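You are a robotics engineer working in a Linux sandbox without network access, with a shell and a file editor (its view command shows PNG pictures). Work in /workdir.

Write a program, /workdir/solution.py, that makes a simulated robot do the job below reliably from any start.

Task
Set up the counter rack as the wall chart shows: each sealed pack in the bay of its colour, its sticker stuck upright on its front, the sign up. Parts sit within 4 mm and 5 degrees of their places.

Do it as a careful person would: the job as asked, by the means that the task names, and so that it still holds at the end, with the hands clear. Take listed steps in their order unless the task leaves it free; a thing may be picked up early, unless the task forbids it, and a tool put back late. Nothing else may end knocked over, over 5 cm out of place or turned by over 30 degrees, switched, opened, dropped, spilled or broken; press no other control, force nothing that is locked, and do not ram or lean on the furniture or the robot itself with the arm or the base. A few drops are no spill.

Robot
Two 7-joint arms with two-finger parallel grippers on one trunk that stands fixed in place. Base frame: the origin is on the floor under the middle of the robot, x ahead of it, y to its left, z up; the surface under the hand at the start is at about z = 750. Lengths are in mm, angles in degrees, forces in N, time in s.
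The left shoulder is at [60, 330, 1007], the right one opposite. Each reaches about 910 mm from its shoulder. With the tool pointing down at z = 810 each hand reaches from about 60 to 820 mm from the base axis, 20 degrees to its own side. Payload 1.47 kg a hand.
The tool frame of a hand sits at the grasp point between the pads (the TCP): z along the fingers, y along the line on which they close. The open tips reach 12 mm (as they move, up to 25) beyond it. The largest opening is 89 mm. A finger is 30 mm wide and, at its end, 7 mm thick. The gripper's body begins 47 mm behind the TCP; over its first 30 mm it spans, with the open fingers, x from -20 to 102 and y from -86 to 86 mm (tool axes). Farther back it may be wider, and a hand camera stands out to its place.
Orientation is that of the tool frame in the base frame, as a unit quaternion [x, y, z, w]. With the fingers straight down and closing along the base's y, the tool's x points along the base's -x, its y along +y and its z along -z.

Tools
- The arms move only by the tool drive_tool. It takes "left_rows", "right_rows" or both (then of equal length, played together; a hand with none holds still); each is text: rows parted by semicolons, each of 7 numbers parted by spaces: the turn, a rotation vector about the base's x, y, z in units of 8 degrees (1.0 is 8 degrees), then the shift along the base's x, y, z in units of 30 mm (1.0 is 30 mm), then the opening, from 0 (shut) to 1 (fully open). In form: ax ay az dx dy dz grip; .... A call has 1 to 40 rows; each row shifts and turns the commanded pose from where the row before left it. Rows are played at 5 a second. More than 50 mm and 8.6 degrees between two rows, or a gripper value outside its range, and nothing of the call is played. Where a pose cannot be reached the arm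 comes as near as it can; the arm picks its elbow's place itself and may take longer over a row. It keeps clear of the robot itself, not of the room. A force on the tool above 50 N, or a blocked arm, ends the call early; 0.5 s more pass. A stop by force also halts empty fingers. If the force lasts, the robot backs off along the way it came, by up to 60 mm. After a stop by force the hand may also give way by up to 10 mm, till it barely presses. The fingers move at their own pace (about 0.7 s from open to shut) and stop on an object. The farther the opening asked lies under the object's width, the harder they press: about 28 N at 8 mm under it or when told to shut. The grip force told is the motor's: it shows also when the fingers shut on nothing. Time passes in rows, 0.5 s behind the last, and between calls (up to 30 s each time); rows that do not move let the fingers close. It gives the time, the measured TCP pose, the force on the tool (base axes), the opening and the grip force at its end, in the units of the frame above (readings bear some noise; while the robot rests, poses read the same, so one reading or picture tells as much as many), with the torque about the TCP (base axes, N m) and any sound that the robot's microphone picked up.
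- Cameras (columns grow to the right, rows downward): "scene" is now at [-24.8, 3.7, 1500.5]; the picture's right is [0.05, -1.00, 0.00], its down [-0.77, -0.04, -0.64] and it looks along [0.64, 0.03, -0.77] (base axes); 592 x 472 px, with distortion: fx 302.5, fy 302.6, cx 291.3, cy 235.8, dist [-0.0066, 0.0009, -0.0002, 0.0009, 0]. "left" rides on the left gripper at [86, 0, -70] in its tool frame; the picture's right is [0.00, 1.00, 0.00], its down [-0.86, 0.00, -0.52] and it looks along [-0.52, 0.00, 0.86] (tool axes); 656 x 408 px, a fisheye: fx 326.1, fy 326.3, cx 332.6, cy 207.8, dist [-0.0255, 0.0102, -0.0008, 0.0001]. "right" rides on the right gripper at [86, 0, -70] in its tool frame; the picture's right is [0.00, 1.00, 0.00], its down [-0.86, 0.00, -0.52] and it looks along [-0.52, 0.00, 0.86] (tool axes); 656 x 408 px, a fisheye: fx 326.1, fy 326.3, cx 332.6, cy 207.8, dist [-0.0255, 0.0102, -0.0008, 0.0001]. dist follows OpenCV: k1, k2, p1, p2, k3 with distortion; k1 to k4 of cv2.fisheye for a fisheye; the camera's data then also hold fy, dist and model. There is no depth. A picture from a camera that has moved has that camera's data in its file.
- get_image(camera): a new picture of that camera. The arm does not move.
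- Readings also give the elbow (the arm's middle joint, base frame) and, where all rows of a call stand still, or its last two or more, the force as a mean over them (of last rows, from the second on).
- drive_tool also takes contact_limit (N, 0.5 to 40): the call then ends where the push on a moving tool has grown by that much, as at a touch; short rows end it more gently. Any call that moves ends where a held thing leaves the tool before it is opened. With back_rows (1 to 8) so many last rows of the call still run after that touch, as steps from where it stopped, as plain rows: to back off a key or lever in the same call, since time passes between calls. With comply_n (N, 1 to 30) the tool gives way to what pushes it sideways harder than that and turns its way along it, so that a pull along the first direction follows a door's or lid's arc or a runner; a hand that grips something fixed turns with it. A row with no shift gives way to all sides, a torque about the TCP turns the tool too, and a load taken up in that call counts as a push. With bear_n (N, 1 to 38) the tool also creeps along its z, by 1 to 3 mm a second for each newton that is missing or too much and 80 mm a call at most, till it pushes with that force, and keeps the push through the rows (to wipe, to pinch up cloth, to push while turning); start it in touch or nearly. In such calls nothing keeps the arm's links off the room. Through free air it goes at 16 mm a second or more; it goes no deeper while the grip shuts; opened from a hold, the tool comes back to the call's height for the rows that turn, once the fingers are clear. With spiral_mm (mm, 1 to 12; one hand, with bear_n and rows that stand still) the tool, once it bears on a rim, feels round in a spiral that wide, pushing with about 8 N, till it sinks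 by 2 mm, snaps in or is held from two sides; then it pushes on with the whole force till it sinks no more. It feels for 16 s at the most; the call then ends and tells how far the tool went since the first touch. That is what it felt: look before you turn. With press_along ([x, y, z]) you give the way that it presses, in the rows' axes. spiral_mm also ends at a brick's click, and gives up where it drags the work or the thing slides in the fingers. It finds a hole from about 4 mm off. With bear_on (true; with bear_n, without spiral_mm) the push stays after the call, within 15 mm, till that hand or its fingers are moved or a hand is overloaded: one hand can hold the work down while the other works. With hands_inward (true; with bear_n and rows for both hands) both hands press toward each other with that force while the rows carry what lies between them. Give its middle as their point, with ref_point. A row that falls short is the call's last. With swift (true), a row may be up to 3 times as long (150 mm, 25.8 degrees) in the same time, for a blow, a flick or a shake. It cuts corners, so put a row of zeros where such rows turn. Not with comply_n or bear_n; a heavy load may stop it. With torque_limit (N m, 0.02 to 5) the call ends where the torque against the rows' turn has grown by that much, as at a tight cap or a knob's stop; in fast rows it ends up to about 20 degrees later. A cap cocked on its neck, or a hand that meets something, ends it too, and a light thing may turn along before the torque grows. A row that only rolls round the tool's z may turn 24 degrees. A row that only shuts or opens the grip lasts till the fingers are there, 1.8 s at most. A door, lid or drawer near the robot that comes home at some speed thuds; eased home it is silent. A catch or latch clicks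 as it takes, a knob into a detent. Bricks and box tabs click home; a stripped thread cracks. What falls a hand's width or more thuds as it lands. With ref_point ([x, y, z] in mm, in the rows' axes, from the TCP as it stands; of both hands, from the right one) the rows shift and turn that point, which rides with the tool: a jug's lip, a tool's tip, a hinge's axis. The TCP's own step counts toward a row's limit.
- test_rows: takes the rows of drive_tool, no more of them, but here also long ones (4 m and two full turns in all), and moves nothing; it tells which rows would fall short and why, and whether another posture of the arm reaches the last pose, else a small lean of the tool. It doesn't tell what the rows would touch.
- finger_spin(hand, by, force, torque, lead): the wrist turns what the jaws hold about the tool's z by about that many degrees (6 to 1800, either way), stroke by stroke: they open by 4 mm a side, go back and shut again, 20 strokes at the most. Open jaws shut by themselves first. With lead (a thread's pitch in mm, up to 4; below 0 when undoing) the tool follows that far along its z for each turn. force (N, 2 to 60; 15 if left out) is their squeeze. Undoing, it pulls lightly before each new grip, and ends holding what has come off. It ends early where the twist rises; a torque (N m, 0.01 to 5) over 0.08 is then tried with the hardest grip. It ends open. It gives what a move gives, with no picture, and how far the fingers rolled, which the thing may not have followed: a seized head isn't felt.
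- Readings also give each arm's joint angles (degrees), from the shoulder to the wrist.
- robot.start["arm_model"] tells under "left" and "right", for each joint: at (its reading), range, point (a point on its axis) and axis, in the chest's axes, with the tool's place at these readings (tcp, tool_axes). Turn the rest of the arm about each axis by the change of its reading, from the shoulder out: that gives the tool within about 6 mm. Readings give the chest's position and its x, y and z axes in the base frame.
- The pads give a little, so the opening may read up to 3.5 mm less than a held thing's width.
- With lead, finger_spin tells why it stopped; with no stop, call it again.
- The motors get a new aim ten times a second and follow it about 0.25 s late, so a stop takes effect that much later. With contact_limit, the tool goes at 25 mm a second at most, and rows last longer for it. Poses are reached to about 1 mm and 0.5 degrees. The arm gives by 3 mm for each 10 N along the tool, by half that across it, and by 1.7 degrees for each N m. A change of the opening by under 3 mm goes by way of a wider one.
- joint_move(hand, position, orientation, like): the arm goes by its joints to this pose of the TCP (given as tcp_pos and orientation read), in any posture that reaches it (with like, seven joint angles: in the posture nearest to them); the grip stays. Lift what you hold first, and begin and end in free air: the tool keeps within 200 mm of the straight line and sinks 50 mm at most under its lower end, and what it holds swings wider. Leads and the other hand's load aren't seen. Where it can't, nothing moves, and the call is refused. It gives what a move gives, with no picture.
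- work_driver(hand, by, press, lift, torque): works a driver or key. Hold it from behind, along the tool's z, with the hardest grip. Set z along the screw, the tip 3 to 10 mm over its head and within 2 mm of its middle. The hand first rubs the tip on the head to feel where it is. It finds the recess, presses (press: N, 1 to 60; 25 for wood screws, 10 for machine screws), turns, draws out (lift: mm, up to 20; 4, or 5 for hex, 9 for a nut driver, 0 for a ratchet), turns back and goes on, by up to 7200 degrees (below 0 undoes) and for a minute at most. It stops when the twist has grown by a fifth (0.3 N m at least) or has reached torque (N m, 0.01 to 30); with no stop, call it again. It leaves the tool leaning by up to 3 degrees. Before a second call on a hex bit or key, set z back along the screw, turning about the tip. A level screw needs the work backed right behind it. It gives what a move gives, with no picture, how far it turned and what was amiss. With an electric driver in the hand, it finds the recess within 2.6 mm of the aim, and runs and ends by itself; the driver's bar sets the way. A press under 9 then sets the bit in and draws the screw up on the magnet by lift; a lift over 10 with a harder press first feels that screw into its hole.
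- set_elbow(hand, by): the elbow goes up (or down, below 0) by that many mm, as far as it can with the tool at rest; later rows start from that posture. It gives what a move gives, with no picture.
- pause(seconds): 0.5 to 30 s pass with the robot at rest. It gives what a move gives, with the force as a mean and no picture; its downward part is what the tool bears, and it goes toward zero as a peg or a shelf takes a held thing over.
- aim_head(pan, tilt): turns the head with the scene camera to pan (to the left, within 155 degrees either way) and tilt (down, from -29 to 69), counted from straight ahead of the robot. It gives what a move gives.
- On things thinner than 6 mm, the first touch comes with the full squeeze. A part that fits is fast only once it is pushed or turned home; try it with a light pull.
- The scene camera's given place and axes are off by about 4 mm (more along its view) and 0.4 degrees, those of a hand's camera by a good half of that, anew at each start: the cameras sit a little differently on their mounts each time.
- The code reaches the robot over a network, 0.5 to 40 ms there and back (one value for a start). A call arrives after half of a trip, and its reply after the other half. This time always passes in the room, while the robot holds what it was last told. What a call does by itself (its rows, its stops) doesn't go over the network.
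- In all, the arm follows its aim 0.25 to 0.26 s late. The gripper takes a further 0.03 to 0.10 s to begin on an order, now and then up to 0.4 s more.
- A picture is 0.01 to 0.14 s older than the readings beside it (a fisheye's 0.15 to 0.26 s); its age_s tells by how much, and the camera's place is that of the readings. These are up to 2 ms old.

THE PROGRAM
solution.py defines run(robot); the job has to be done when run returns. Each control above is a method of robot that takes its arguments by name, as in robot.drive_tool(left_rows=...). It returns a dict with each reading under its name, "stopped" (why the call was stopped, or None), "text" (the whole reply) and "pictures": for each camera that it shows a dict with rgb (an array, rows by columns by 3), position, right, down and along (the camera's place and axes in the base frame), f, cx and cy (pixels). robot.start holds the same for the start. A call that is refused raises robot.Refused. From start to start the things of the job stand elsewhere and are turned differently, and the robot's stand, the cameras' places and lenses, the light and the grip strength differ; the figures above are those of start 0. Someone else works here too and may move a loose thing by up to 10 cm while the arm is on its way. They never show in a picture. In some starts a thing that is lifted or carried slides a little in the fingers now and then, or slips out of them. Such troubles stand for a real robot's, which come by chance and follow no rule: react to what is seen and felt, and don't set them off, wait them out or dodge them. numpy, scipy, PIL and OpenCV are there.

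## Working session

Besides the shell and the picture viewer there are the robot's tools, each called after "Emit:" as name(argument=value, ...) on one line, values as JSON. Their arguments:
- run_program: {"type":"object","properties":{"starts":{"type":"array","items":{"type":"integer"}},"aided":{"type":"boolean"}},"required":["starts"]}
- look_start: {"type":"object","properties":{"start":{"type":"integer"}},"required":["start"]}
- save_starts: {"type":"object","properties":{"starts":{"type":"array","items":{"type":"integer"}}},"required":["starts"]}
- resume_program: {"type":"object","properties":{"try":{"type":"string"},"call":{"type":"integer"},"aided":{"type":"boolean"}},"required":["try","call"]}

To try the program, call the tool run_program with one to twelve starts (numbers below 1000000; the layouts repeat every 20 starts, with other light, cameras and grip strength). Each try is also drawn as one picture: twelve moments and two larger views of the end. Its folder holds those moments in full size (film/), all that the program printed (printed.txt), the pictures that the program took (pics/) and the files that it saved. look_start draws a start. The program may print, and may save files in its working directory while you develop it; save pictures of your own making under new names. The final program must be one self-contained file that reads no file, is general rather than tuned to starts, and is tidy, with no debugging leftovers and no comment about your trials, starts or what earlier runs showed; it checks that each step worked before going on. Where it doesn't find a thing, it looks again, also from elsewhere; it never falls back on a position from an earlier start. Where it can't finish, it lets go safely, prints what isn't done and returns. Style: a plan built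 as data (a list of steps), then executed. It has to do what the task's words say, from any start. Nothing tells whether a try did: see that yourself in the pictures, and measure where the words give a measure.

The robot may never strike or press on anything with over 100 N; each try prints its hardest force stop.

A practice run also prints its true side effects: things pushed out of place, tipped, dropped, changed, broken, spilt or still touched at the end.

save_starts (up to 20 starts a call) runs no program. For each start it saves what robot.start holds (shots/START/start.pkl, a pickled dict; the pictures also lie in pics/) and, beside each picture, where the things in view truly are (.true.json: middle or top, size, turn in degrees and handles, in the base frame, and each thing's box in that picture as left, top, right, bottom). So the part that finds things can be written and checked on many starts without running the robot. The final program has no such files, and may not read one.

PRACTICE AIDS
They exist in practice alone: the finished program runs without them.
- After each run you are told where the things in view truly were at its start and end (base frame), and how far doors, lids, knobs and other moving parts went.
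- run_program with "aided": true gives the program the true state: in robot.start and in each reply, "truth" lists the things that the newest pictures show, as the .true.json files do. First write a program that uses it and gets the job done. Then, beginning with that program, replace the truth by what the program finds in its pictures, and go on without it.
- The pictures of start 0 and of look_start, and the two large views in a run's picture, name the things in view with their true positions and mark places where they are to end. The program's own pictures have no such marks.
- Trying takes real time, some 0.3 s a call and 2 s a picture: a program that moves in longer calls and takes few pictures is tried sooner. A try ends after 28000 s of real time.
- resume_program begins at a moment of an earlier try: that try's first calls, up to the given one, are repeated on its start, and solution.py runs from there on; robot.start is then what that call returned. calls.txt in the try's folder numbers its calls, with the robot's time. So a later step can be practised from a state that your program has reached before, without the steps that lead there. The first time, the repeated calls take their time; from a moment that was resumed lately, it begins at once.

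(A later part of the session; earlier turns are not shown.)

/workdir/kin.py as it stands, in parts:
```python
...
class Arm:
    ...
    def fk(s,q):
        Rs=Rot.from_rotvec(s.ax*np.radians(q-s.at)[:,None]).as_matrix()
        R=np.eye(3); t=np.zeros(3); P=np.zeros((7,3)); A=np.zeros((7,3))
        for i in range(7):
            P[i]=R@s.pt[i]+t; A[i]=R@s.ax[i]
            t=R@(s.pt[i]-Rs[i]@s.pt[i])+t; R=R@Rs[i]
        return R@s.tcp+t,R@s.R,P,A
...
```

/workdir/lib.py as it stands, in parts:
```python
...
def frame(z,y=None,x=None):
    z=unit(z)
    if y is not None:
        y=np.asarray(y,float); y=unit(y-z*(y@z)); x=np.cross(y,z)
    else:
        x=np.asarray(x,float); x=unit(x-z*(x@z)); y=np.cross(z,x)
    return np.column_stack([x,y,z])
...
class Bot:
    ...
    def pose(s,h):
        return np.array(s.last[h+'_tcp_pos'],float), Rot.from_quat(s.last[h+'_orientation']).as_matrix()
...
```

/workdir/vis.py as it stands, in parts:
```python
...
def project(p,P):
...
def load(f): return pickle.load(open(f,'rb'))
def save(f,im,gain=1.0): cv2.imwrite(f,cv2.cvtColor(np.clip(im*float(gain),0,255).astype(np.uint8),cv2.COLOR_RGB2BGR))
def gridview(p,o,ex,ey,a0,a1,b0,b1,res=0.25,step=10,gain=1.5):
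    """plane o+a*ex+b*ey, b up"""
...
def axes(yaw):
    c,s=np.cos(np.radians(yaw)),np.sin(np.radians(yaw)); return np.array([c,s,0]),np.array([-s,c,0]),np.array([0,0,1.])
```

```bash
cd /workdir; head -8 runs/005_start19/printed.txt | cut -c1-200; python3 -c "
from kin import *
from vis import *
import os
st=pickle.load(open('shots/19/start.pkl','rb'))
D='runs/005_start19/'
for n in ['r0','r1','r2','r3','r4','r5','f1','r7','r8','r9','h0']:
    if not os.path.exists(D+n+'.pkl'): continue
    p,_,r=load(D+n+'.pkl'); h='left' if n in 'r0 r1 r2 r3 r4 r5 f1' else 'right'
    a=Arm(st,h); f=a.fk(np.array(r[h+'_joint angles']))
    R=Rot.from_quat(r[h+'_orientation']).as_matrix()
    print(n,np.round(f[0]-r[h+'_tcp_pos'],1),np.round(Rot.from_matrix(f[1]@R.T).as_rotvec(degrees=True),2),np.round(R.T@(p['position']-r[h+'_tcp_pos']),2),np.round(R.T@p['along'],4),np.round(R.T@p['right'],4),p['age_s'])
ims=[]
for n in ['h0','h73','h17','h2']:
    p,_,r=load(D+n+'.pkl')
    ims.append(gridview(p,np.array(r['left_tcp_pos'])+[0,-15*(n!='h2'),0],[1,0,0],[0,0,1],-110,110,-35,140,res=0.4,gain=2))
save('tmp/a.png',np.vstack([np.hstack(ims[:2]),np.hstack(ims[2:])]))
"
```

```text
right => [ 400. -500. 1050.] err [ 0.1 -0.3  0. ] [ 0.1 -0.1  0.2] 0.2 stop None J [-47.5, -20.4, 17.6, 122.6, 6.2, 76.9, 147.7] [-49. -21.  19. 123.   7.  77. 147.] 7.7
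left => [524.   -3.  987.7] err [-0.2 -0.7 -0.1] [-0.4  0.2 -0.1] 0.3 stop None J [31.8, 22.5, 3.7, 83.3, 1.0, 77.9, -145.1] [  32.   23.    3.   83.    1.   78. -145.] 10.8
no ik left [635.77512932 112.         894.89244854]
left => [511.1  77.  897.5] err [ 0.1  0.  -0. ] [ 0.1 -0.1 -0.1] 0.3 stop None J [32.7, 4.5, -1.2, 129.7, -20.4, 30.2, -132.2] [  31.    4.    1.  130.  -21.   30. -131.] 14.5
left -> [511.2  76.9 977.4] err [-0.2  0.6  0.8] 0.4 F [0.2, -0.6, -0.2] w 88.8 0.0 stop None J [32.6, -2.6, 0.0, 123.9, -16.0, 42.5, -137.2]
left => [578.  228.4 898.8] err [-0.2  0.3 -0.1] [-0.3 -0.1  0. ] 0.3 stop None J [1.8, 14.8, 0.7, 112.2, 29.0, 55.8, 75.2] [ -1.  15.   4. 113.  28.  55.  76.] 22.1
left -> [577.7 228.3 998.8] err [ 1.3 -0.5 -1.6] 0.4 F [-0.5, -0.2, 0.4] w 88.8 0.0 stop None J [1.6, 9.0, 0.0, 103.7, 25.8, 68.6, 81.8]
left => [578.    5.8 955.8] err [0.5 0.2 0.1] [-0.3  0.3 -0.2] 0.1 stop None J [39.6, 37.4, -4.9, 65.7, -8.7, 85.5, 126.8] [ 39.  37.  -4.  66.  -9.  86. 127.] 26.6
r0 [ 0.5 -0.3  0.7] [-0.08  0.   -0.02] [ 85.77  -0.97 -70.09] [-0.5156 -0.0017  0.8569] [-8.0e-04  1.0e+00  1.5e-03] 0.195
r2 [ 0.4  0.4 -0.2] [ 0.05  0.01 -0.01] [ 85.9   -0.51 -69.96] [-0.5167 -0.0013  0.8562] [-3.0e-04  1.0e+00  1.4e-03] 0.21
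r3 [0.3 0.6 0.1] [ 0.08 -0.05  0.01] [ 85.48  -0.39 -69.72] [-5.174e-01  2.000e-04  8.558e-01] [ 4.e-04  1.e+00 -0.e+00] 0.216
r4 [ 0.2 -0.4  0.5] [-0.01 -0.07  0.04] [ 84.68  -0.42 -70.17] [-5.170e-01 -8.000e-04  8.559e-01] [-3.e-04  1.e+00  9.e-04] 0.216
r5 [-0.1 -1.1 -0. ] [-0.05 -0.1  -0.11] [ 85.29   0.67 -70.1 ] [-0.5167  0.001   0.8561] [-4.0e-04  1.0e+00 -1.5e-03] 0.189
f1 [-0.5 -0.6 -0.1] [ 0.06 -0.01 -0.12] [ 85.1   -0.3  -69.98] [-5.173e-01  2.000e-04  8.558e-01] [-9.e-04  1.e+00 -7.e-04] 0.197
r7 [0.1 0.1 0.1] [-0.02 -0.08  0.  ] [ 84.96  -0.29 -69.41] [-0.5179 -0.0014  0.8554] [2.0e-04 1.0e+00 1.8e-03] 0.231
r8 [-0.5 -0.2 -0.7] [-0.04 -0.03  0.02] [ 85.93  -0.49 -69.87] [-0.5156 -0.0013  0.8568] [-2.0e-04  1.0e+00  1.3e-03] 0.248
r9 [-0.3 -0.2 -1.1] [-0.06  0.1  -0.07] [ 86.35   0.43 -69.45] [-0.5176  0.0012  0.8557] [-4.0e-04  1.0e+00 -1.7e-03] 0.233
h0 [-0.2  0.1 -0.4] [ 0.07  0.01 -0.05] [ 86.27  -0.72 -70.31] [-0.5165 -0.0012  0.8563] [-2.0e-04  1.0e+00  1.2e-03] 0.249
```

View /workdir/tmp/a.png

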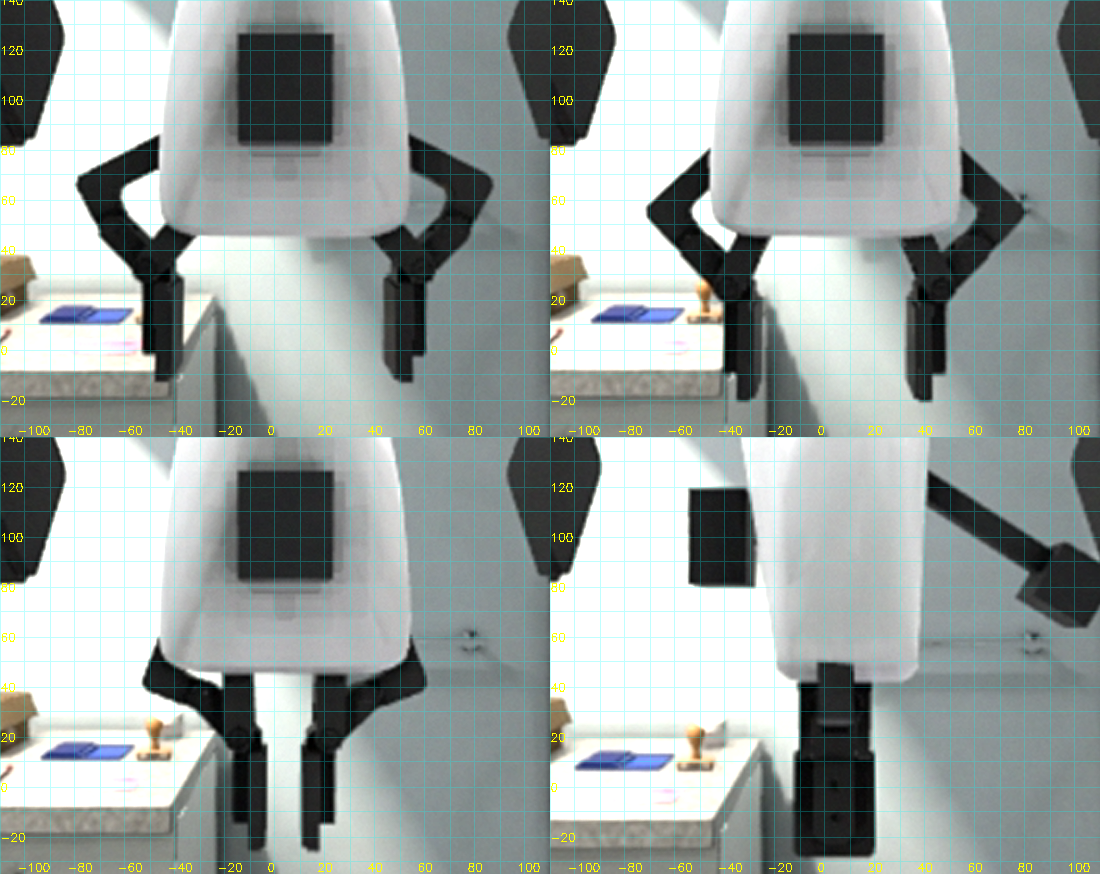

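```bash
cd /workdir; cat > tmp/f.py <<'E'
from vis import *
from lib import *
ims=[]
def tipz(w):
    lat=35.5-(89-w)/2
    return 12+np.sqrt(55**2-lat**2)-42.0
for s,h in [(0,'left'),(2,'right'),(4,'right'),(10,'right'),(12,'right'),(15,'right')]:
    st=pickle.load(open(f'shots/{s}/start.pkl','rb')); p=dict(st['pictures'][h])
    p.update(position=np.array([85.5,0,-70]),right=CAMR[:,0],down=CAMR[:,1],along=CAMR[:,2])
    w=st[h+'_grip_width']; z=tipz(w)
    row=[]
    for sg,x0 in ((-1,130),(1,430)):
        k=3
        im=cv2.resize(p['rgb'][250:380,x0:x0+100],None,fx=k,fy=k,interpolation=cv2.INTER_CUBIC)
        im=(255*np.clip(im/255*2,0,1)**0.6).astype(np.uint8)
        y=w/2
        P=np.array([[-15,y,z-40],[-15,y,z],[15,y,z],[15,y+7,z],[15,y+7,z-11],[15,y+12,z-11],[15,y+12,z-40]])*[1,sg,1]
        uv=(project(p,P)-[x0,250]+.5)*k-.5
        cv2.polylines(im,[np.round(uv*8).astype(np.int32)],False,(255,0,0),1,cv2.LINE_AA,3)
        row.append(im)
    ims.append(np.hstack(row))
save('tmp/a.png',np.vstack([np.hstack(ims[:3]),np.hstack(ims[3:])]))
E
PYTHONPATH=. python3 tmp/f.py
```

```text
Traceback (most recent call last):
  File "/workdir/tmp/f.py", line 1, in <module>
    from vis import *
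  File "/workdir/vis.py", line 1, in <module>
    import numpy as np, cv2, pickle
ModuleNotFoundError: No module named 'cv2'
```

View /workdir/tmp/a.png

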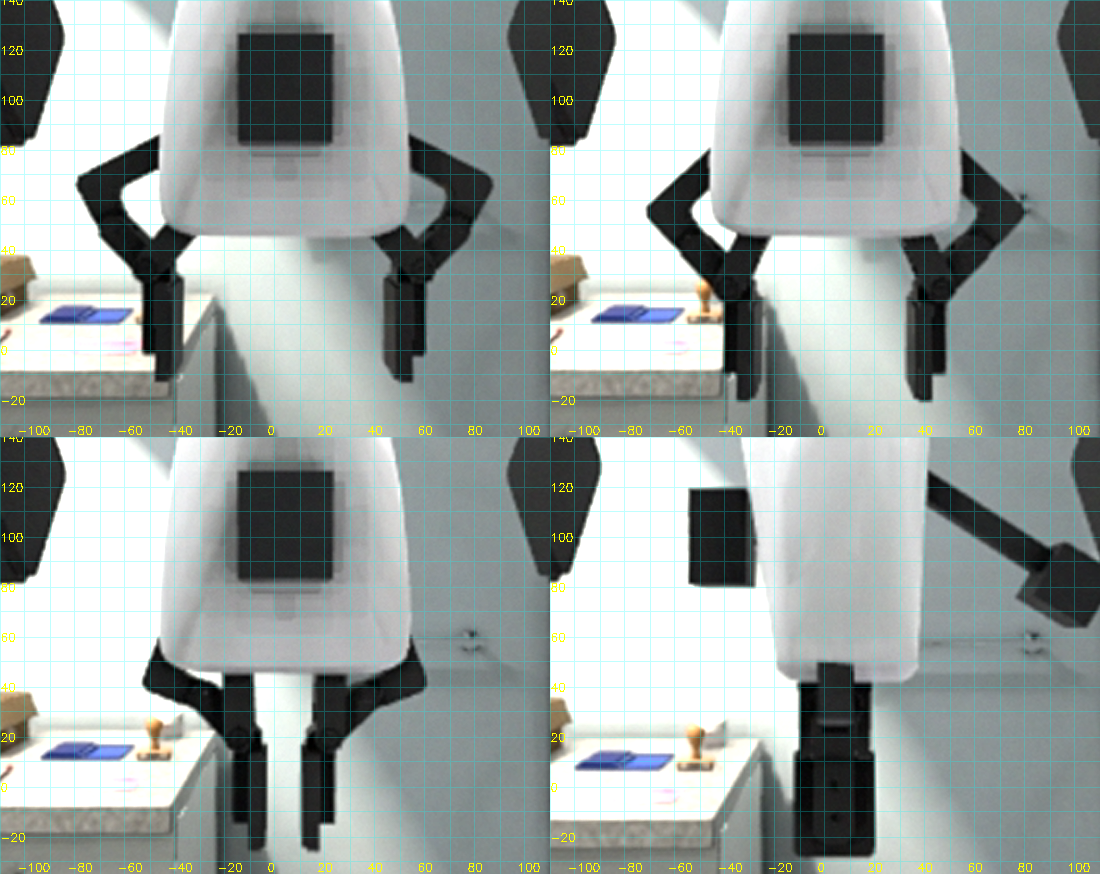

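```bash
cd /workdir; echo $PYTHONPATH; cat > py <<'E'
#!/bin/bash
cd /workdir; PYTHONPATH=/workdir:$PYTHONPATH exec python3 "$@"
E
chmod +x py; ./py tmp/f.py
```

```text
(no output)
```

View /workdir/tmp/a.png

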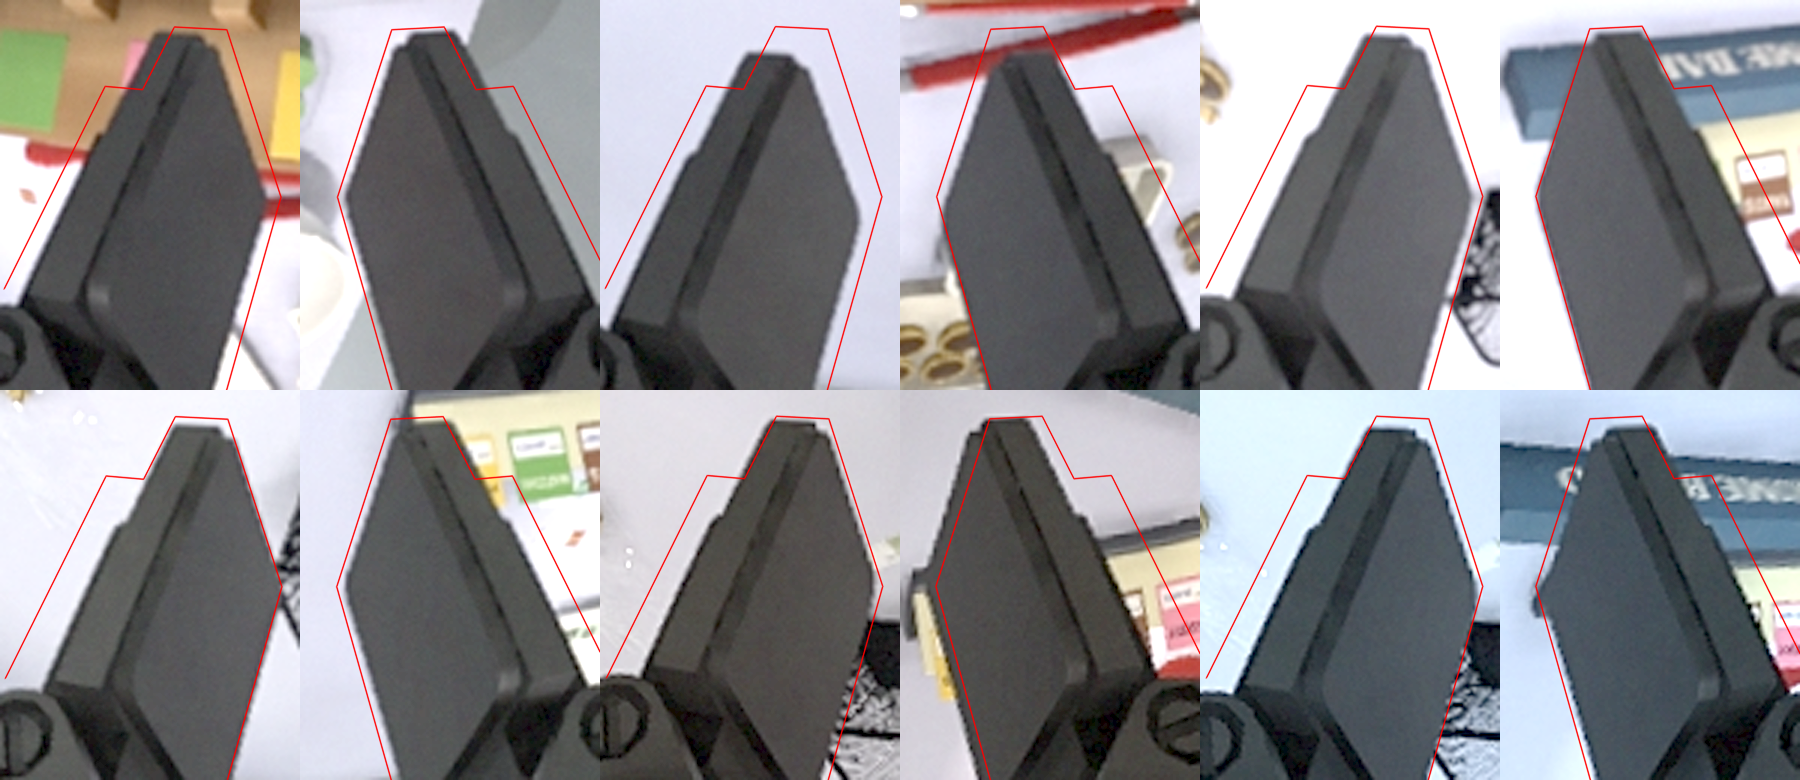

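```bash
cd /workdir; mkdir -p src; cat > src/a_base.py <<'E'
import cv2
import numpy as np
from scipy import ndimage
from scipy.spatial.transform import Rotation

# ---------------------------------------------------------------- geometry (mm, degrees)

X, Y, Z = np.eye(3)


def unit(v):
    v = np.asarray(v, float)
    return v / np.linalg.norm(v)


def turn(axis, degrees):
    return Rotation.from_rotvec(unit(axis) * np.radians(degrees)).as_matrix()


def rotvec(matrix):
    return Rotation.from_matrix(matrix).as_rotvec(degrees=True)


def angle_between(a, b):
    return np.degrees(np.arccos(np.clip(unit(a) @ unit(b), -1, 1)))


def axes_from(z, y):
    """The right-handed axes with this z, and with a y as near to the given one as can be."""
    z = unit(z)
    y = unit(y - z * (np.asarray(y) @ z))
    return np.column_stack([np.cross(y, z), y, z])


class Pose:
    """A place and a set of axes. `a * b` chains two poses; `a(points)` carries points out of a's frame."""

    def __init__(self, p=(0, 0, 0), R=np.eye(3)):
        self.p, self.R = np.array(p, float), np.array(R, float)

    def __mul__(self, other):
        return Pose(self(other.p), self.R @ other.R)

    def __call__(self, points):
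        return np.asarray(points, float) @ self.R.T + self.p

    def inverse(self):
        return Pose(-self.R.T @ self.p, self.R.T)

    def shifted(self, by):
        return Pose(self.p + by, self.R)

    def nudged(self, by):
        """Shifted by by[:3] and turned by the rotation vector by[3:], both in its own axes."""
        return self * Pose(by[:3], Rotation.from_rotvec(by[3:], degrees=True).as_matrix())

    def turned_about(self, point, axis, degrees):
        R = turn(axis, degrees)
        return Pose(point + R @ (self.p - point), R @ self.R)

    def gap(self, other):
        """Distance and angle to another pose."""
        return np.linalg.norm(self.p - other.p), np.linalg.norm(rotvec(self.R.T @ other.R))

    x = property(lambda self: self.R[:, 0])
    y = property(lambda self: self.R[:, 1])
    z = property(lambda self: self.R[:, 2])


def flat(x, y, z, yaw):
    return Pose((x, y, z), turn(Z, yaw))


# ---------------------------------------------------------------- cameras

class View:
    """A picture with its lens and its camera's pose (x right, y down, z along the view)."""

    def __init__(self, picture, mount_error=Pose()):
        u, _, vt = np.linalg.svd(np.column_stack([picture[k] for k in ("right", "down", "along")]))
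        self.pose = Pose(picture["position"], u @ vt) * mount_error
        self.rgb = np.asarray(picture["rgb"], np.float32)
        self.focal = np.array([picture["f"], picture.get("fy", picture["f"])])
        self.centre = np.array([picture["cx"], picture["cy"]])
        self.dist = np.asarray(picture.get("dist", np.zeros(5)), float)
        self.fisheye = picture.get("model") == "fisheye"
        self.clear = np.ones(self.rgb.shape[:2], np.uint8)

    def _bend(self, angle):
        return np.polyval([*self.dist[3::-1], 1], angle * angle)

    def project(self, points):
        q = (np.asarray(points, float) - self.pose.p) @ self.pose.R
        if self.fisheye:
            radius = np.hypot(q[..., 0], q[..., 1]) + 1e-9
            angle = np.arctan2(radius, q[..., 2])
            xy = q[..., :2] * (angle * self._bend(angle) / radius)[..., None]
        else:
            xy = q[..., :2] / np.maximum(q[..., 2:], 1e-3)
            r2 = np.minimum((xy * xy).sum(-1, keepdims=True), 4)
            xy = xy * (1 + r2 * (self.dist[0] + r2 * self.dist[1]))
        return self.centre + self.focal * xy

    def rays(self, pixels):
        xy = (np.asarray(pixels, float) - self.centre) / self.focal
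        radius = np.linalg.norm(xy, axis=-1, keepdims=True) + 1e-9
        angle = radius
        for _ in range(6):
            angle = radius / (self._bend(angle) if self.fisheye else 1 + self.dist[0] * angle ** 2)
        angle = angle if self.fisheye else np.arctan(angle)
        return np.concatenate([xy / radius * np.sin(angle), np.cos(angle)], -1) @ self.pose.R.T

    def on_plane(self, pixels, point, normal=Z):
        rays = self.rays(pixels)
        return self.pose.p + rays * ((point - self.pose.p) @ normal / (rays @ normal))[..., None]

    def sample(self, image, pixels, mode=cv2.INTER_LINEAR):
        pixels = np.asarray(pixels, np.float32)
        shape = pixels.shape[:-1]
        grid = pixels.reshape(-1, shape[-1] if len(shape) > 1 else 1, 2)
        return cv2.remap(image, grid, None, mode).reshape(shape + image.shape[2:])

    def sees(self, pixels):
        return self.sample(self.clear, pixels, cv2.INTER_NEAREST) > 0


# ---------------------------------------------------------------- fitting models to edges

class Edges:
    """Short straight pieces of a model's edges, each with the colour step expected across it."""

    def __init__(self, lines, piece=10.0):
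        """lines: (start, end, direction to the outside, colour step from the outside to the inside)."""
        rows = []
        for index, (start, end, outward, step) in enumerate(lines):
            start, end = np.asarray(start, float), np.asarray(end, float)
            count = max(1, round(np.linalg.norm(end - start) / piece))
            half = (end - start) / (2 * count)
            rows += [(start + (2 * i + 1) * half, half, unit(outward), unit(step), index) for i in range(count)]
        self.middle, self.half, self.outward, self.step, self.line = (np.array(c) for c in zip(*rows))


def match_edges(view, pose, edges, reach, weakest):
    """Seeks each piece up to `reach` pixels to either side. Gives its pixel, its normal, and if it was seen and found."""
    along = np.linspace(-0.8, 0.8, 5)[:, None]
    pixels = view.project(pose(edges.middle[:, None] + edges.half[:, None] * along))
    normal = (pixels[:, -1] - pixels[:, 0]) @ [[0, 1], [-1, 0]]
    normal /= np.linalg.norm(normal, axis=1, keepdims=True) + 1e-9
    outward = view.project(pose(edges.middle + edges.outward)) - pixels[:, 2]
    normal *= np.where((normal * outward).sum(1) < 0, -1, 1)[:, None]
    offsets = np.arange(-reach - 2, reach + 2.1, 0.5)
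    grid = pixels[:, :, None] + normal[:, None, None] * offsets[:, None]
    profile = np.einsum("npoc,nc->no", view.sample(view.rgb, grid), edges.step) / len(along)
    slope = -2 * ndimage.gaussian_filter1d(profile, 1.6, axis=1, order=1, mode="nearest")
    clear = ndimage.minimum_filter1d(view.sees(grid).all(1), 9, axis=1)
    peak = (slope >= np.roll(slope, 1, 1)) & (slope >= np.roll(slope, -1, 1)) & clear & (abs(offsets) <= reach)
    score = np.where(peak, slope, 0) / (1 + (offsets / reach) ** 2)
    best = np.clip(score.argmax(1), 1, len(offsets) - 2)
    before, top, after = (slope[np.arange(len(best)), best + k] for k in (-1, 0, 1))
    shift = offsets[best] + 0.25 * np.clip((after - before) / (2 * top - before - after + 1e-9), -1, 1)
    found = (score.max(1) > 0) & (top > weakest)
    return pixels[:, 2] + normal * shift[:, None], normal, clear[:, len(offsets) // 2], found


def fit_edges(views, edges_for, pose, freedom, reaches=(8, 5, 3, 2), weakest=2.5):
    """Moves `pose` till the model's edges lie on the pictures'.

    edges_for(view, pose) gives the edges that this view can show; freedom is how far the pose may be
    off along and about each of its own axes. Gives the pose and the share of seen pieces that agree."""
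    freedom = np.asarray(freedom, float)
    free = np.flatnonzero(freedom)
    change = np.zeros(6)
    for reach in reaches:
        now = pose.nudged(change)
        matches, seen = [], 0
        for view in views:
            edges = edges_for(view, now)
            pixel, normal, visible, found = match_edges(view, now, edges, reach, weakest)
            matches.append((view, edges.middle[found], pixel[found], normal[found]))
            seen += (visible | found).sum()

        def misses(by):
            moved = pose.nudged(by)
            return np.concatenate([((v.project(moved(m)) - px) * n).sum(1) for v, m, px, n in matches])

        if len(misses(change)) < 4:
            return now, 0.0
        slopes = np.column_stack([(misses(change + 0.1 * np.eye(6)[k]) - misses(change)) / 0.1 for k in free])
        for width in (reach, reach / 2, reach / 4, reach / 4):
            miss = misses(change)
            weighted = slopes.T / (1 + (miss / width) ** 2)
            prior = 1 / freedom[free] ** 2
            change[free] -= np.linalg.solve(weighted @ slopes + np.diag(prior), weighted @ miss + prior * change[free])
    return pose.nudged(change), (abs(misses(change)) < 1.2).sum() / max(seen, 8)

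E
cat > tmp/f2.py <<'E'
import pickle,sys
exec(open('src/a_base.py').read())
MOUNT=Pose((85.5,0,-70),axes_from((-0.5167,0,0.8562),(-0.8562,0,-0.5167)))
DARK=(-1,-1,-1)
def tipz(w): return 12+np.sqrt(55**2-(35.5-(89-w)/2)**2)-42.0
def fl(w,P):
    L=[]; z=tipz(w); y=w/2
    for s in (-1,1):
        m=np.array([1,s,1])
        L+=[(m*(-15,y+P[0],z-24),m*(-15,y+P[0],z-4),m*(0,-1,0),DARK),
            (m*(-11,y+P[1],z),m*(11,y+P[1],z),m*(0,-1,0),DARK),
            (m*(15,y+3,z+P[2]),m*(15,y+6,z+P[2]),(0,0,1),DARK),
            (m*(15,y+7+P[3],z-14),m*(15,y+7+P[3],z-3),m*(0,1,0),DARK),
            (m*(15,y+8+P[4],z-36),m*(15,y+8+P[4],z-21),m*(0,1,0),DARK)]
    return Edges(L,3.5)
S=[pickle.load(open(f'shots/{s}/start.pkl','rb')) for s in range(20)]
P=np.array([1,1,-.5,0,0.])
for it in range(4):
    R=[];C=[];Q=[]
    for st in S:
        for h in ('left','right'):
            v=View(st['pictures'][h]); v.pose=Pose(); v.rgb=30*np.log(v.rgb+25); w=st[h+'_grip_width']; e=fl(w,P)
            T,q=fit_edges([v],lambda *_:e,MOUNT.inverse(),(5,5,5,0,0,0),(14,10,5,3,2))
            px,n,_,f=match_edges(v,T,e,3,2.5); r=((px-v.project(T(e.middle)))*n).sum(1)
            R.append([np.median(r[f&(e.line%5==k)]) if (f&(e.line%5==k)).any() else np.nan for k in range(5)]); C.append(T.inverse().p-MOUNT.p); Q.append(q)
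    R=np.array(R); C=np.array(C)
    print(P.round(2),'res',np.nanmedian(R,0).round(2),np.nanstd(R,0).round(2),'cam',C.mean(0).round(2),C.std(0).round(2),np.min(Q).round(2),np.mean(Q).round(2))
    P+=np.nanmedian(R,0)*[-.4,-.4,.45,.33,.3]
print(C.round(1)[:12].tolist(),C[38:].round(1), C[::2].mean(0),C[1::2].mean(0))
E
./py tmp/f2.py
```

```text
[ 1.   1.  -0.5  0.   0. ] res [ 2.05 -0.   -2.57  0.21  0.06] [0.39 0.06 1.56 0.4  0.18] cam [-0.47  0.17 -0.58] [1.54 1.26 2.55] 0.57 0.65
[ 0.18  1.   -1.65  0.07  0.02] res [ 0.07  0.06 -1.2   0.09  0.02] [0.22 0.09 0.49 0.18 0.25] cam [-0.49  0.18 -0.51] [1.63 1.26 2.54] 0.85 0.95
[ 0.15  0.98 -2.19  0.1   0.02] res [ 0.02  0.04 -0.25 -0.   -0.01] [0.21 0.09 0.33 0.18 0.28] cam [-0.5   0.18 -0.51] [1.64 1.26 2.53] 0.88 0.98
[ 0.14  0.96 -2.31  0.1   0.02] res [ 0.02  0.02 -0.07 -0.03 -0.04] [0.21 0.08 0.34 0.18 0.28] cam [-0.52  0.18 -0.5 ] [1.64 1.26 2.53] 0.88 0.98
[[-2.1, 0.4, 1.0], [0.0, 0.2, 1.2], [-3.0, -2.2, 6.1], [-0.1, -0.2, -0.2], [0.9, 0.8, -3.5], [-0.9, 1.2, 3.5], [1.8, -0.5, -1.6], [-0.5, 0.6, -0.4], [0.4, 2.2, -2.4], [-0.4, 0.7, -0.6], [-0.2, -0.7, -0.5], [-1.6, -2.8, 4.0]] [[ 1.2 -2.  -4.2]
 [-1.7  1.8 -0.4]] [-0.02333552  0.07601711 -0.89150796] [-1.0118293   0.27846217 -0.11592442]
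```

```bash
cd /workdir; cat > src/b_hand.py <<'E'

# ---------------------------------------------------------------- the hand's shape

MOUNT = Pose((85.5, 0, -70), axes_from((-0.5167, 0, 0.8562), (-0.8562, 0, -0.5167)))
FULL_OPENING = 89.0
DARKER = (-1, -1, -1)


def tip_reach(opening):
    """How far the fingertips stand beyond the TCP; they swing on links of 55 mm."""
    return np.sqrt(55 ** 2 - (35.5 - (FULL_OPENING - opening) / 2) ** 2) - 30


def finger_edges(opening):
    y, z = opening / 2, tip_reach(opening)
    lines = []
    for side in (np.array([1, 1, 1]), np.array([1, -1, 1])):
        lines += [(side * (-15, y + 0.15, z - 24), side * (-15, y + 0.15, z - 4), -side * Y, DARKER),
                  (side * (-11, y + 1, z), side * (11, y + 1, z), -side * Y, DARKER),
                  (side * (15, y + 3, z - 2.3), side * (15, y + 6, z - 2.3), Z, DARKER),
                  (side * (15, y + 7.1, z - 14), side * (15, y + 7.1, z - 3), side * Y, DARKER),
                  (side * (15, y + 8, z - 36), side * (15, y + 8, z - 21), side * Y, DARKER)]
    return Edges(lines, 3.5)


def mount_error_from(picture, opening):
    """Where the camera truly sits against its given place, judged by the fingers' outline; and how well that fits."""
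    view = View(picture)
    view.pose, view.rgb = Pose(), 30 * np.log(view.rgb + 25)
    edges = finger_edges(opening)
    tool, quality = fit_edges([view], lambda *_: edges, MOUNT.inverse(), (5, 5, 5, 0, 0, 0), (14, 10, 5, 3, 2))
    return MOUNT.inverse() * tool.inverse(), quality

E
cat > dev.py <<'E'
import pickle,sys,glob,os,json
for f in sorted(glob.glob('/workdir/src/[a-y]_*.py')): exec(compile(open(f).read(),f,'exec'))
np.set_printoptions(suppress=True,precision=2,linewidth=170)
def load(f): return pickle.load(open(f,'rb'))
def start(s): return load(f'/workdir/shots/{s}/start.pkl')
def mounts(s):
    st=start(s); return {h:mount_error_from(st['pictures'][h],st[h+'_grip_width'])[0] for h in ('left','right')}
def save(f,im,gain=1.0): cv2.imwrite(f,cv2.cvtColor(np.clip(im*float(gain),0,255).astype(np.uint8),cv2.COLOR_RGB2BGR))
def gridview(v,T,a0,a1,b0,b1,res=0.25,step=10,gain=1.5,label=''):
    a=np.arange(a0,a1,res)+res/2; b=np.arange(b1,b0,-res)-res/2
    P=T(np.stack(np.broadcast_arrays(a[None,:],b[:,None],0),-1))
    im=v.sample(v.rgb,v.project(P),cv2.INTER_CUBIC)
    im=np.clip(im*float(gain),0,255).astype(np.uint8); ov=im.copy()
    for a in range(int(np.ceil(a0/step))*step,int(a1)+1,step):
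        x=int(round((a-a0)/res-.5)); cv2.line(ov,(x,0),(x,im.shape[0]),(0,255,255),1)
    for b in range(int(np.ceil(b0/step))*step,int(b1)+1,step):
        y=int(round((b1-b)/res-.5)); cv2.line(ov,(0,y),(im.shape[1],y),(0,255,255),1)
    im=cv2.addWeighted(im,0.75,ov,0.25,0)
    for a in range(int(np.ceil(a0/step/2))*step*2,int(a1)+1,step*2):
        cv2.putText(im,str(a),(int((a-a0)/res)-8,im.shape[0]-3),0,0.38,(255,255,0),1)
    for b in range(int(np.ceil(b0/step/2))*step*2,int(b1)+1,step*2):
        cv2.putText(im,str(b),(0,int((b1-b)/res)+4),0,0.38,(255,255,0),1)
    cv2.putText(im,label,(30,14),0,0.5,(255,255,255),1)
    return im
def tile(ims,cols):
    h=max(i.shape[0] for i in ims); w=max(i.shape[1] for i in ims)
    ims=[np.pad(i,((0,h-i.shape[0]),(0,w-i.shape[1]),(0,0))) for i in ims]
    while len(ims)%cols: ims.append(ims[0]*0)
    return np.vstack([np.hstack(ims[i:i+cols]) for i in range(0,len(ims),cols)])
def overlay(v,segs,k=2,gain=1.4,crop=None,flip=True,col=(0,255,255)):
    im=np.clip(cv2.resize(v.rgb,None,fx=k,fy=k,interpolation=cv2.INTER_CUBIC)*gain,0,255).astype(np.uint8); U=[]
    for a,b in segs:
        uv=(v.project(np.linspace(a,b,12))+.5)*k-.5; U.append(uv)
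        cv2.polylines(im,[np.round(np.clip(uv,-5000,5000)*8).astype(np.int32)],False,col,1,cv2.LINE_AA,3)
    if crop and U:
        U=np.vstack(U); lo=np.maximum(U.min(0)-crop,0).astype(int); hi=(U.max(0)+crop).astype(int); im=im[lo[1]:hi[1],lo[0]:hi[0]]
    return np.ascontiguousarray(im[::-1,::-1]) if flip else im
def segs_of(T,e): return [(T(m-h*.8),T(m+h*.8)) for m,h in zip(e.middle,e.half)]
def tri(obs):
    A=np.zeros((3,3)); B=np.zeros(3)
    for v,uv in obs:
        d=v.rays(uv); M=np.eye(3)-np.outer(d,d); A+=M; B+=M@v.pose.p
    P=np.linalg.solve(A,B)
    return P,np.array([np.linalg.norm(v.project(P)-uv) for v,uv in obs])
E
cat > tmp/r.py <<'E'
exec(open('dev.py').read())
M=mounts(19); D='runs/005_start19/'
V={n:View(load(D+n+'.pkl')[0],M['left' if n<'r6' else 'right']) for n in ['r0','r2','r3','r4','r5','r7','r8','r9']}
RK=flat(578,-3,750,-90)
B=RK*Pose((0,22,92),turn(X,60))
save('tmp/a.png',tile([gridview(V[n],B,-175,175,-100,10,res=0.4,label=n,gain=1.8) for n in ['r0','r2','r7','r4']],2))
S=lambda u:RK*Pose((u,0,0),np.column_stack([Y,Z,X]))
save('tmp/b.png',tile([gridview(V[n],S(u),-70,70,-5,105,res=0.25,label=n,gain=2.2) for n,u in [('r3',-164),('r8',164)]]+[gridview(V[n],RK*Pose((0,0,38)),u-70,u+70,-30,80,res=0.25,label=n,gain=2.2) for n,u in [('r5',-120),('r9',120)]],2))
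E
./py tmp/r.py
```

```text
(no output)
```

View /workdir/tmp/a.png

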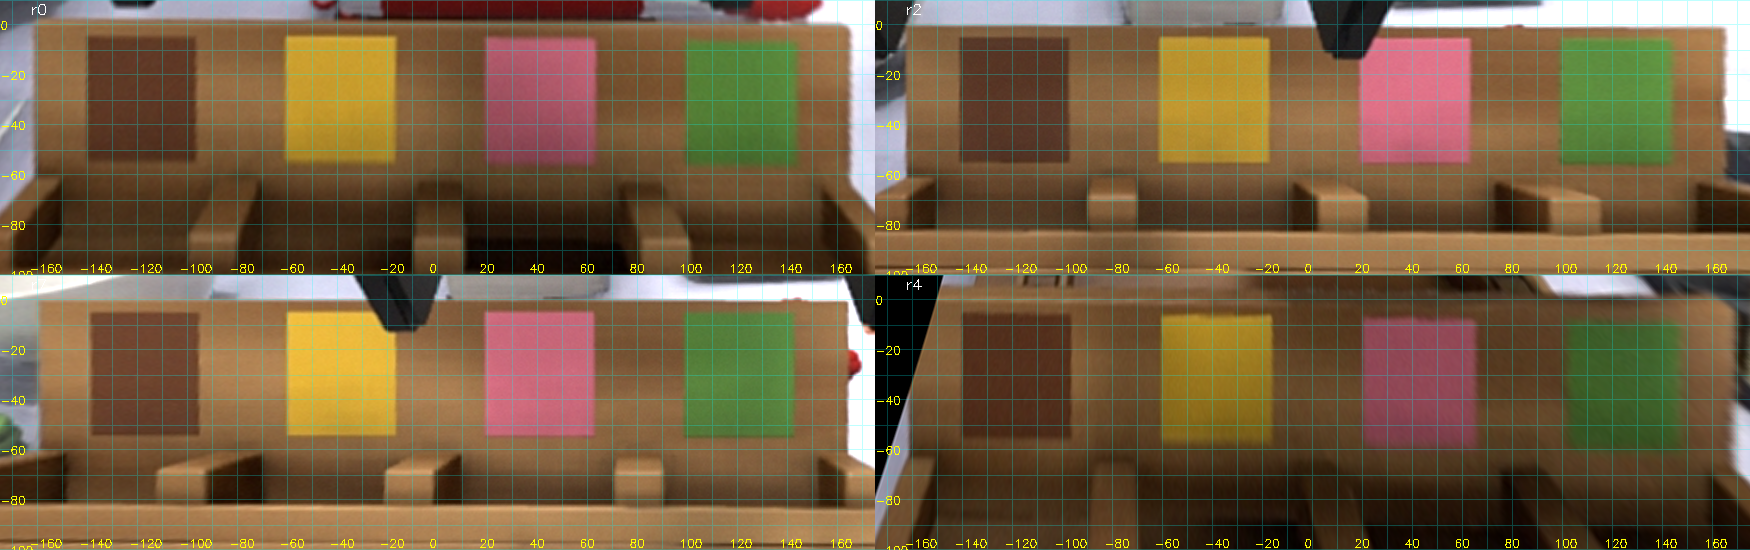

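View /workdir/tmp/b.png

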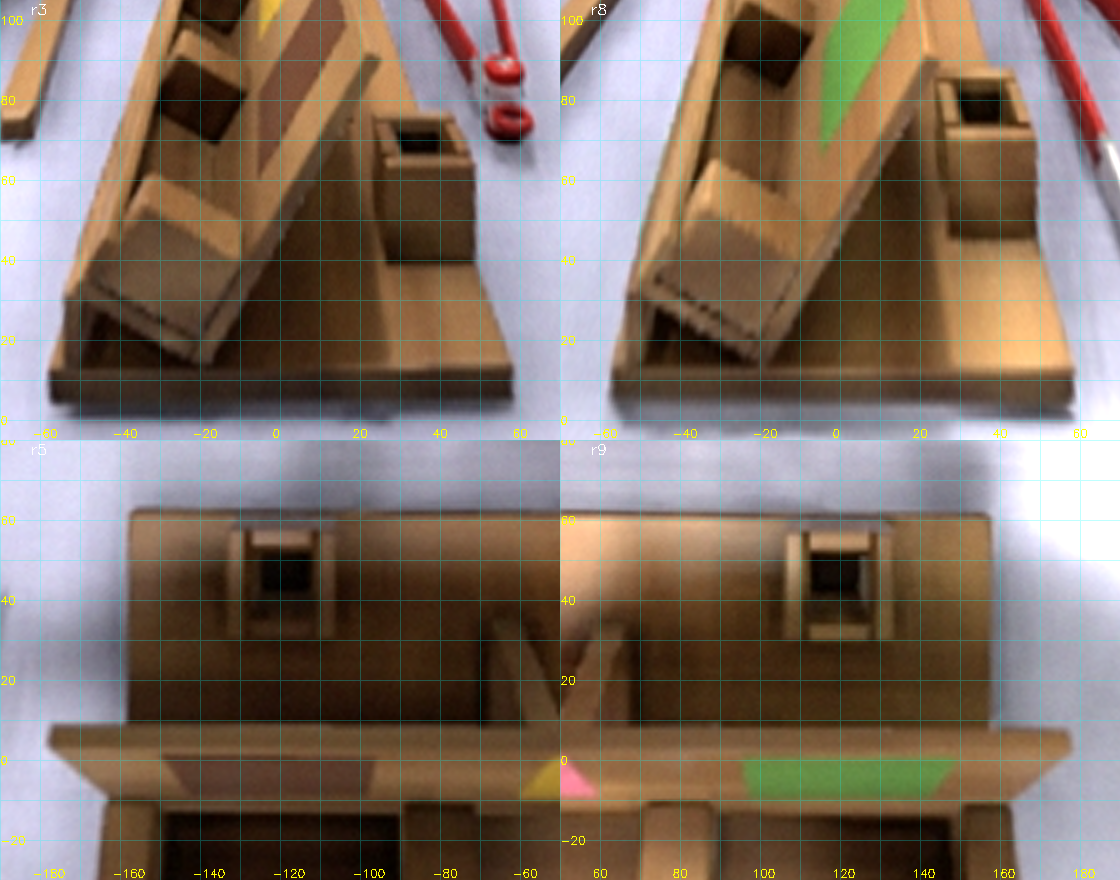

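```bash
cd /workdir; cat > tmp/r2.py <<'E'
exec(open('dev.py').read())
M=mounts(19); D='runs/005_start19/'
V={n:View(load(D+n+'.pkl')[0],M['left' if n<'r6' else 'right']) for n in ['r0','r2','r3','r4','r5','r7','r8','r9']}
RK=flat(578,-3,750,-90)
B=RK*Pose((0,22,92),turn(X,60))
steps=[(-1,-1,-.5),(1,1,-.3),(.6,0,1),(-1,.4,0)]
def rect(x0,x1,y0,y1,z,step,m=2):
    return [((x0+m,y0,z),(x1-m,y0,z),-Y,step),((x0+m,y1,z),(x1-m,y1,z),Y,step),((x0,y0+m,z),(x0,y1-m,z),-X,step),((x1,y0+m,z),(x1,y1-m,z),X,step)]
L=[]
for i in range(4): L+=rect(-120+80*i-22,-120+80*i+22,-55,-5,0,steps[i])
e=Edges(L)
T,q=fit_edges(list(V.values()),lambda *_:e,B,(5,5,5,2,2,2))
d=B.inverse()*T; print(d.p,rotvec(d.R),q,(RK.inverse()*T).p)
for n,v in V.items():
    T1,q=fit_edges([v],lambda *_:e,T,(5,5,5,0,0,0)); 
    px,nn,_,f=match_edges(v,T1,e,3,2.5); r=((px-v.project(T1(e.middle)))*nn).sum(1)
    print(n,T1.p-T.p,round(q,2),np.array([np.median(r[f&(e.line%4==k)]) for k in range(4)]))
RK2=T*Pose((0,22,92),turn(X,60)).inverse(); print(RK2.p,rotvec(RK2.R))
ims=[]
for n,u in [('r3',-120),('r4',-120),('r5',-120),('r4',120),('r8',120),('r9',120)]:
    ims.append(gridview(V[n],RK2*Pose((u,45,42)),-25,25,-25,25,res=0.17,step=5,label=n,gain=2.2))
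for n,u in [('r0',-120),('r5',-120),('r3',-120),('r0',120),('r9',120),('r8',120)]:
    ims.append(gridview(V[n],T*Pose((u,-62,0),turn(X,-90))*Pose((0,0,0),turn(Z,180)*1)*Pose((0,0,0),turn(Z,180)),-5,45,-45,5,res=0.17,step=5,label=n,gain=2.2))
S=lambda u:T*Pose((u,0,0),np.column_stack([Y,Z,X]))
save('tmp/a.png',np.vstack([tile(ims,6),np.pad(tile([gridview(V[n],S(u),-100,-30,-10,45,res=0.12,step=5,label=n,gain=2.2) for n,u in [('r3',-164),('r8',164)]],2),((0,0),(0,295*6-584*2),(0,0)))]))
E
./py tmp/r2.py
```

```text
[1.07 0.03 1.  ] [-0.06 -0.35 -0.09] 0.7673611111111112 [ 1.07 21.15 92.53]
r0 [ 0.72 -0.19 -0.57] 1.0 [ 0.1   0.01 -0.    0.01]
r2 [ 0.56  0.38 -0.57] 0.99 [0.03 0.01 0.03 0.01]
r3 [-0.74  3.74  1.39] 0.94 [0.02 0.   0.05 0.16]
r4 [-0.29 -0.52 -0.63] 1.0 [0.29 0.1  0.06 0.05]
r5 [-0.43  0.83 -0.01] 0.85 [0.79 0.16 0.04 0.19]
r7 [ 2.23  0.27 -1.08] 1.0 [-0.18 -0.16 -0.02 -0.03]
r8 [ 2.11  1.64 -0.62] 0.99 [-0.03  0.28  0.06  0.07]
r9 [0.42 1.49 0.03] 0.94 [0.24 0.08 0.2  0.06]
[577.06  -4.1  750.55] [ -0.12  -0.03 -90.35]
```

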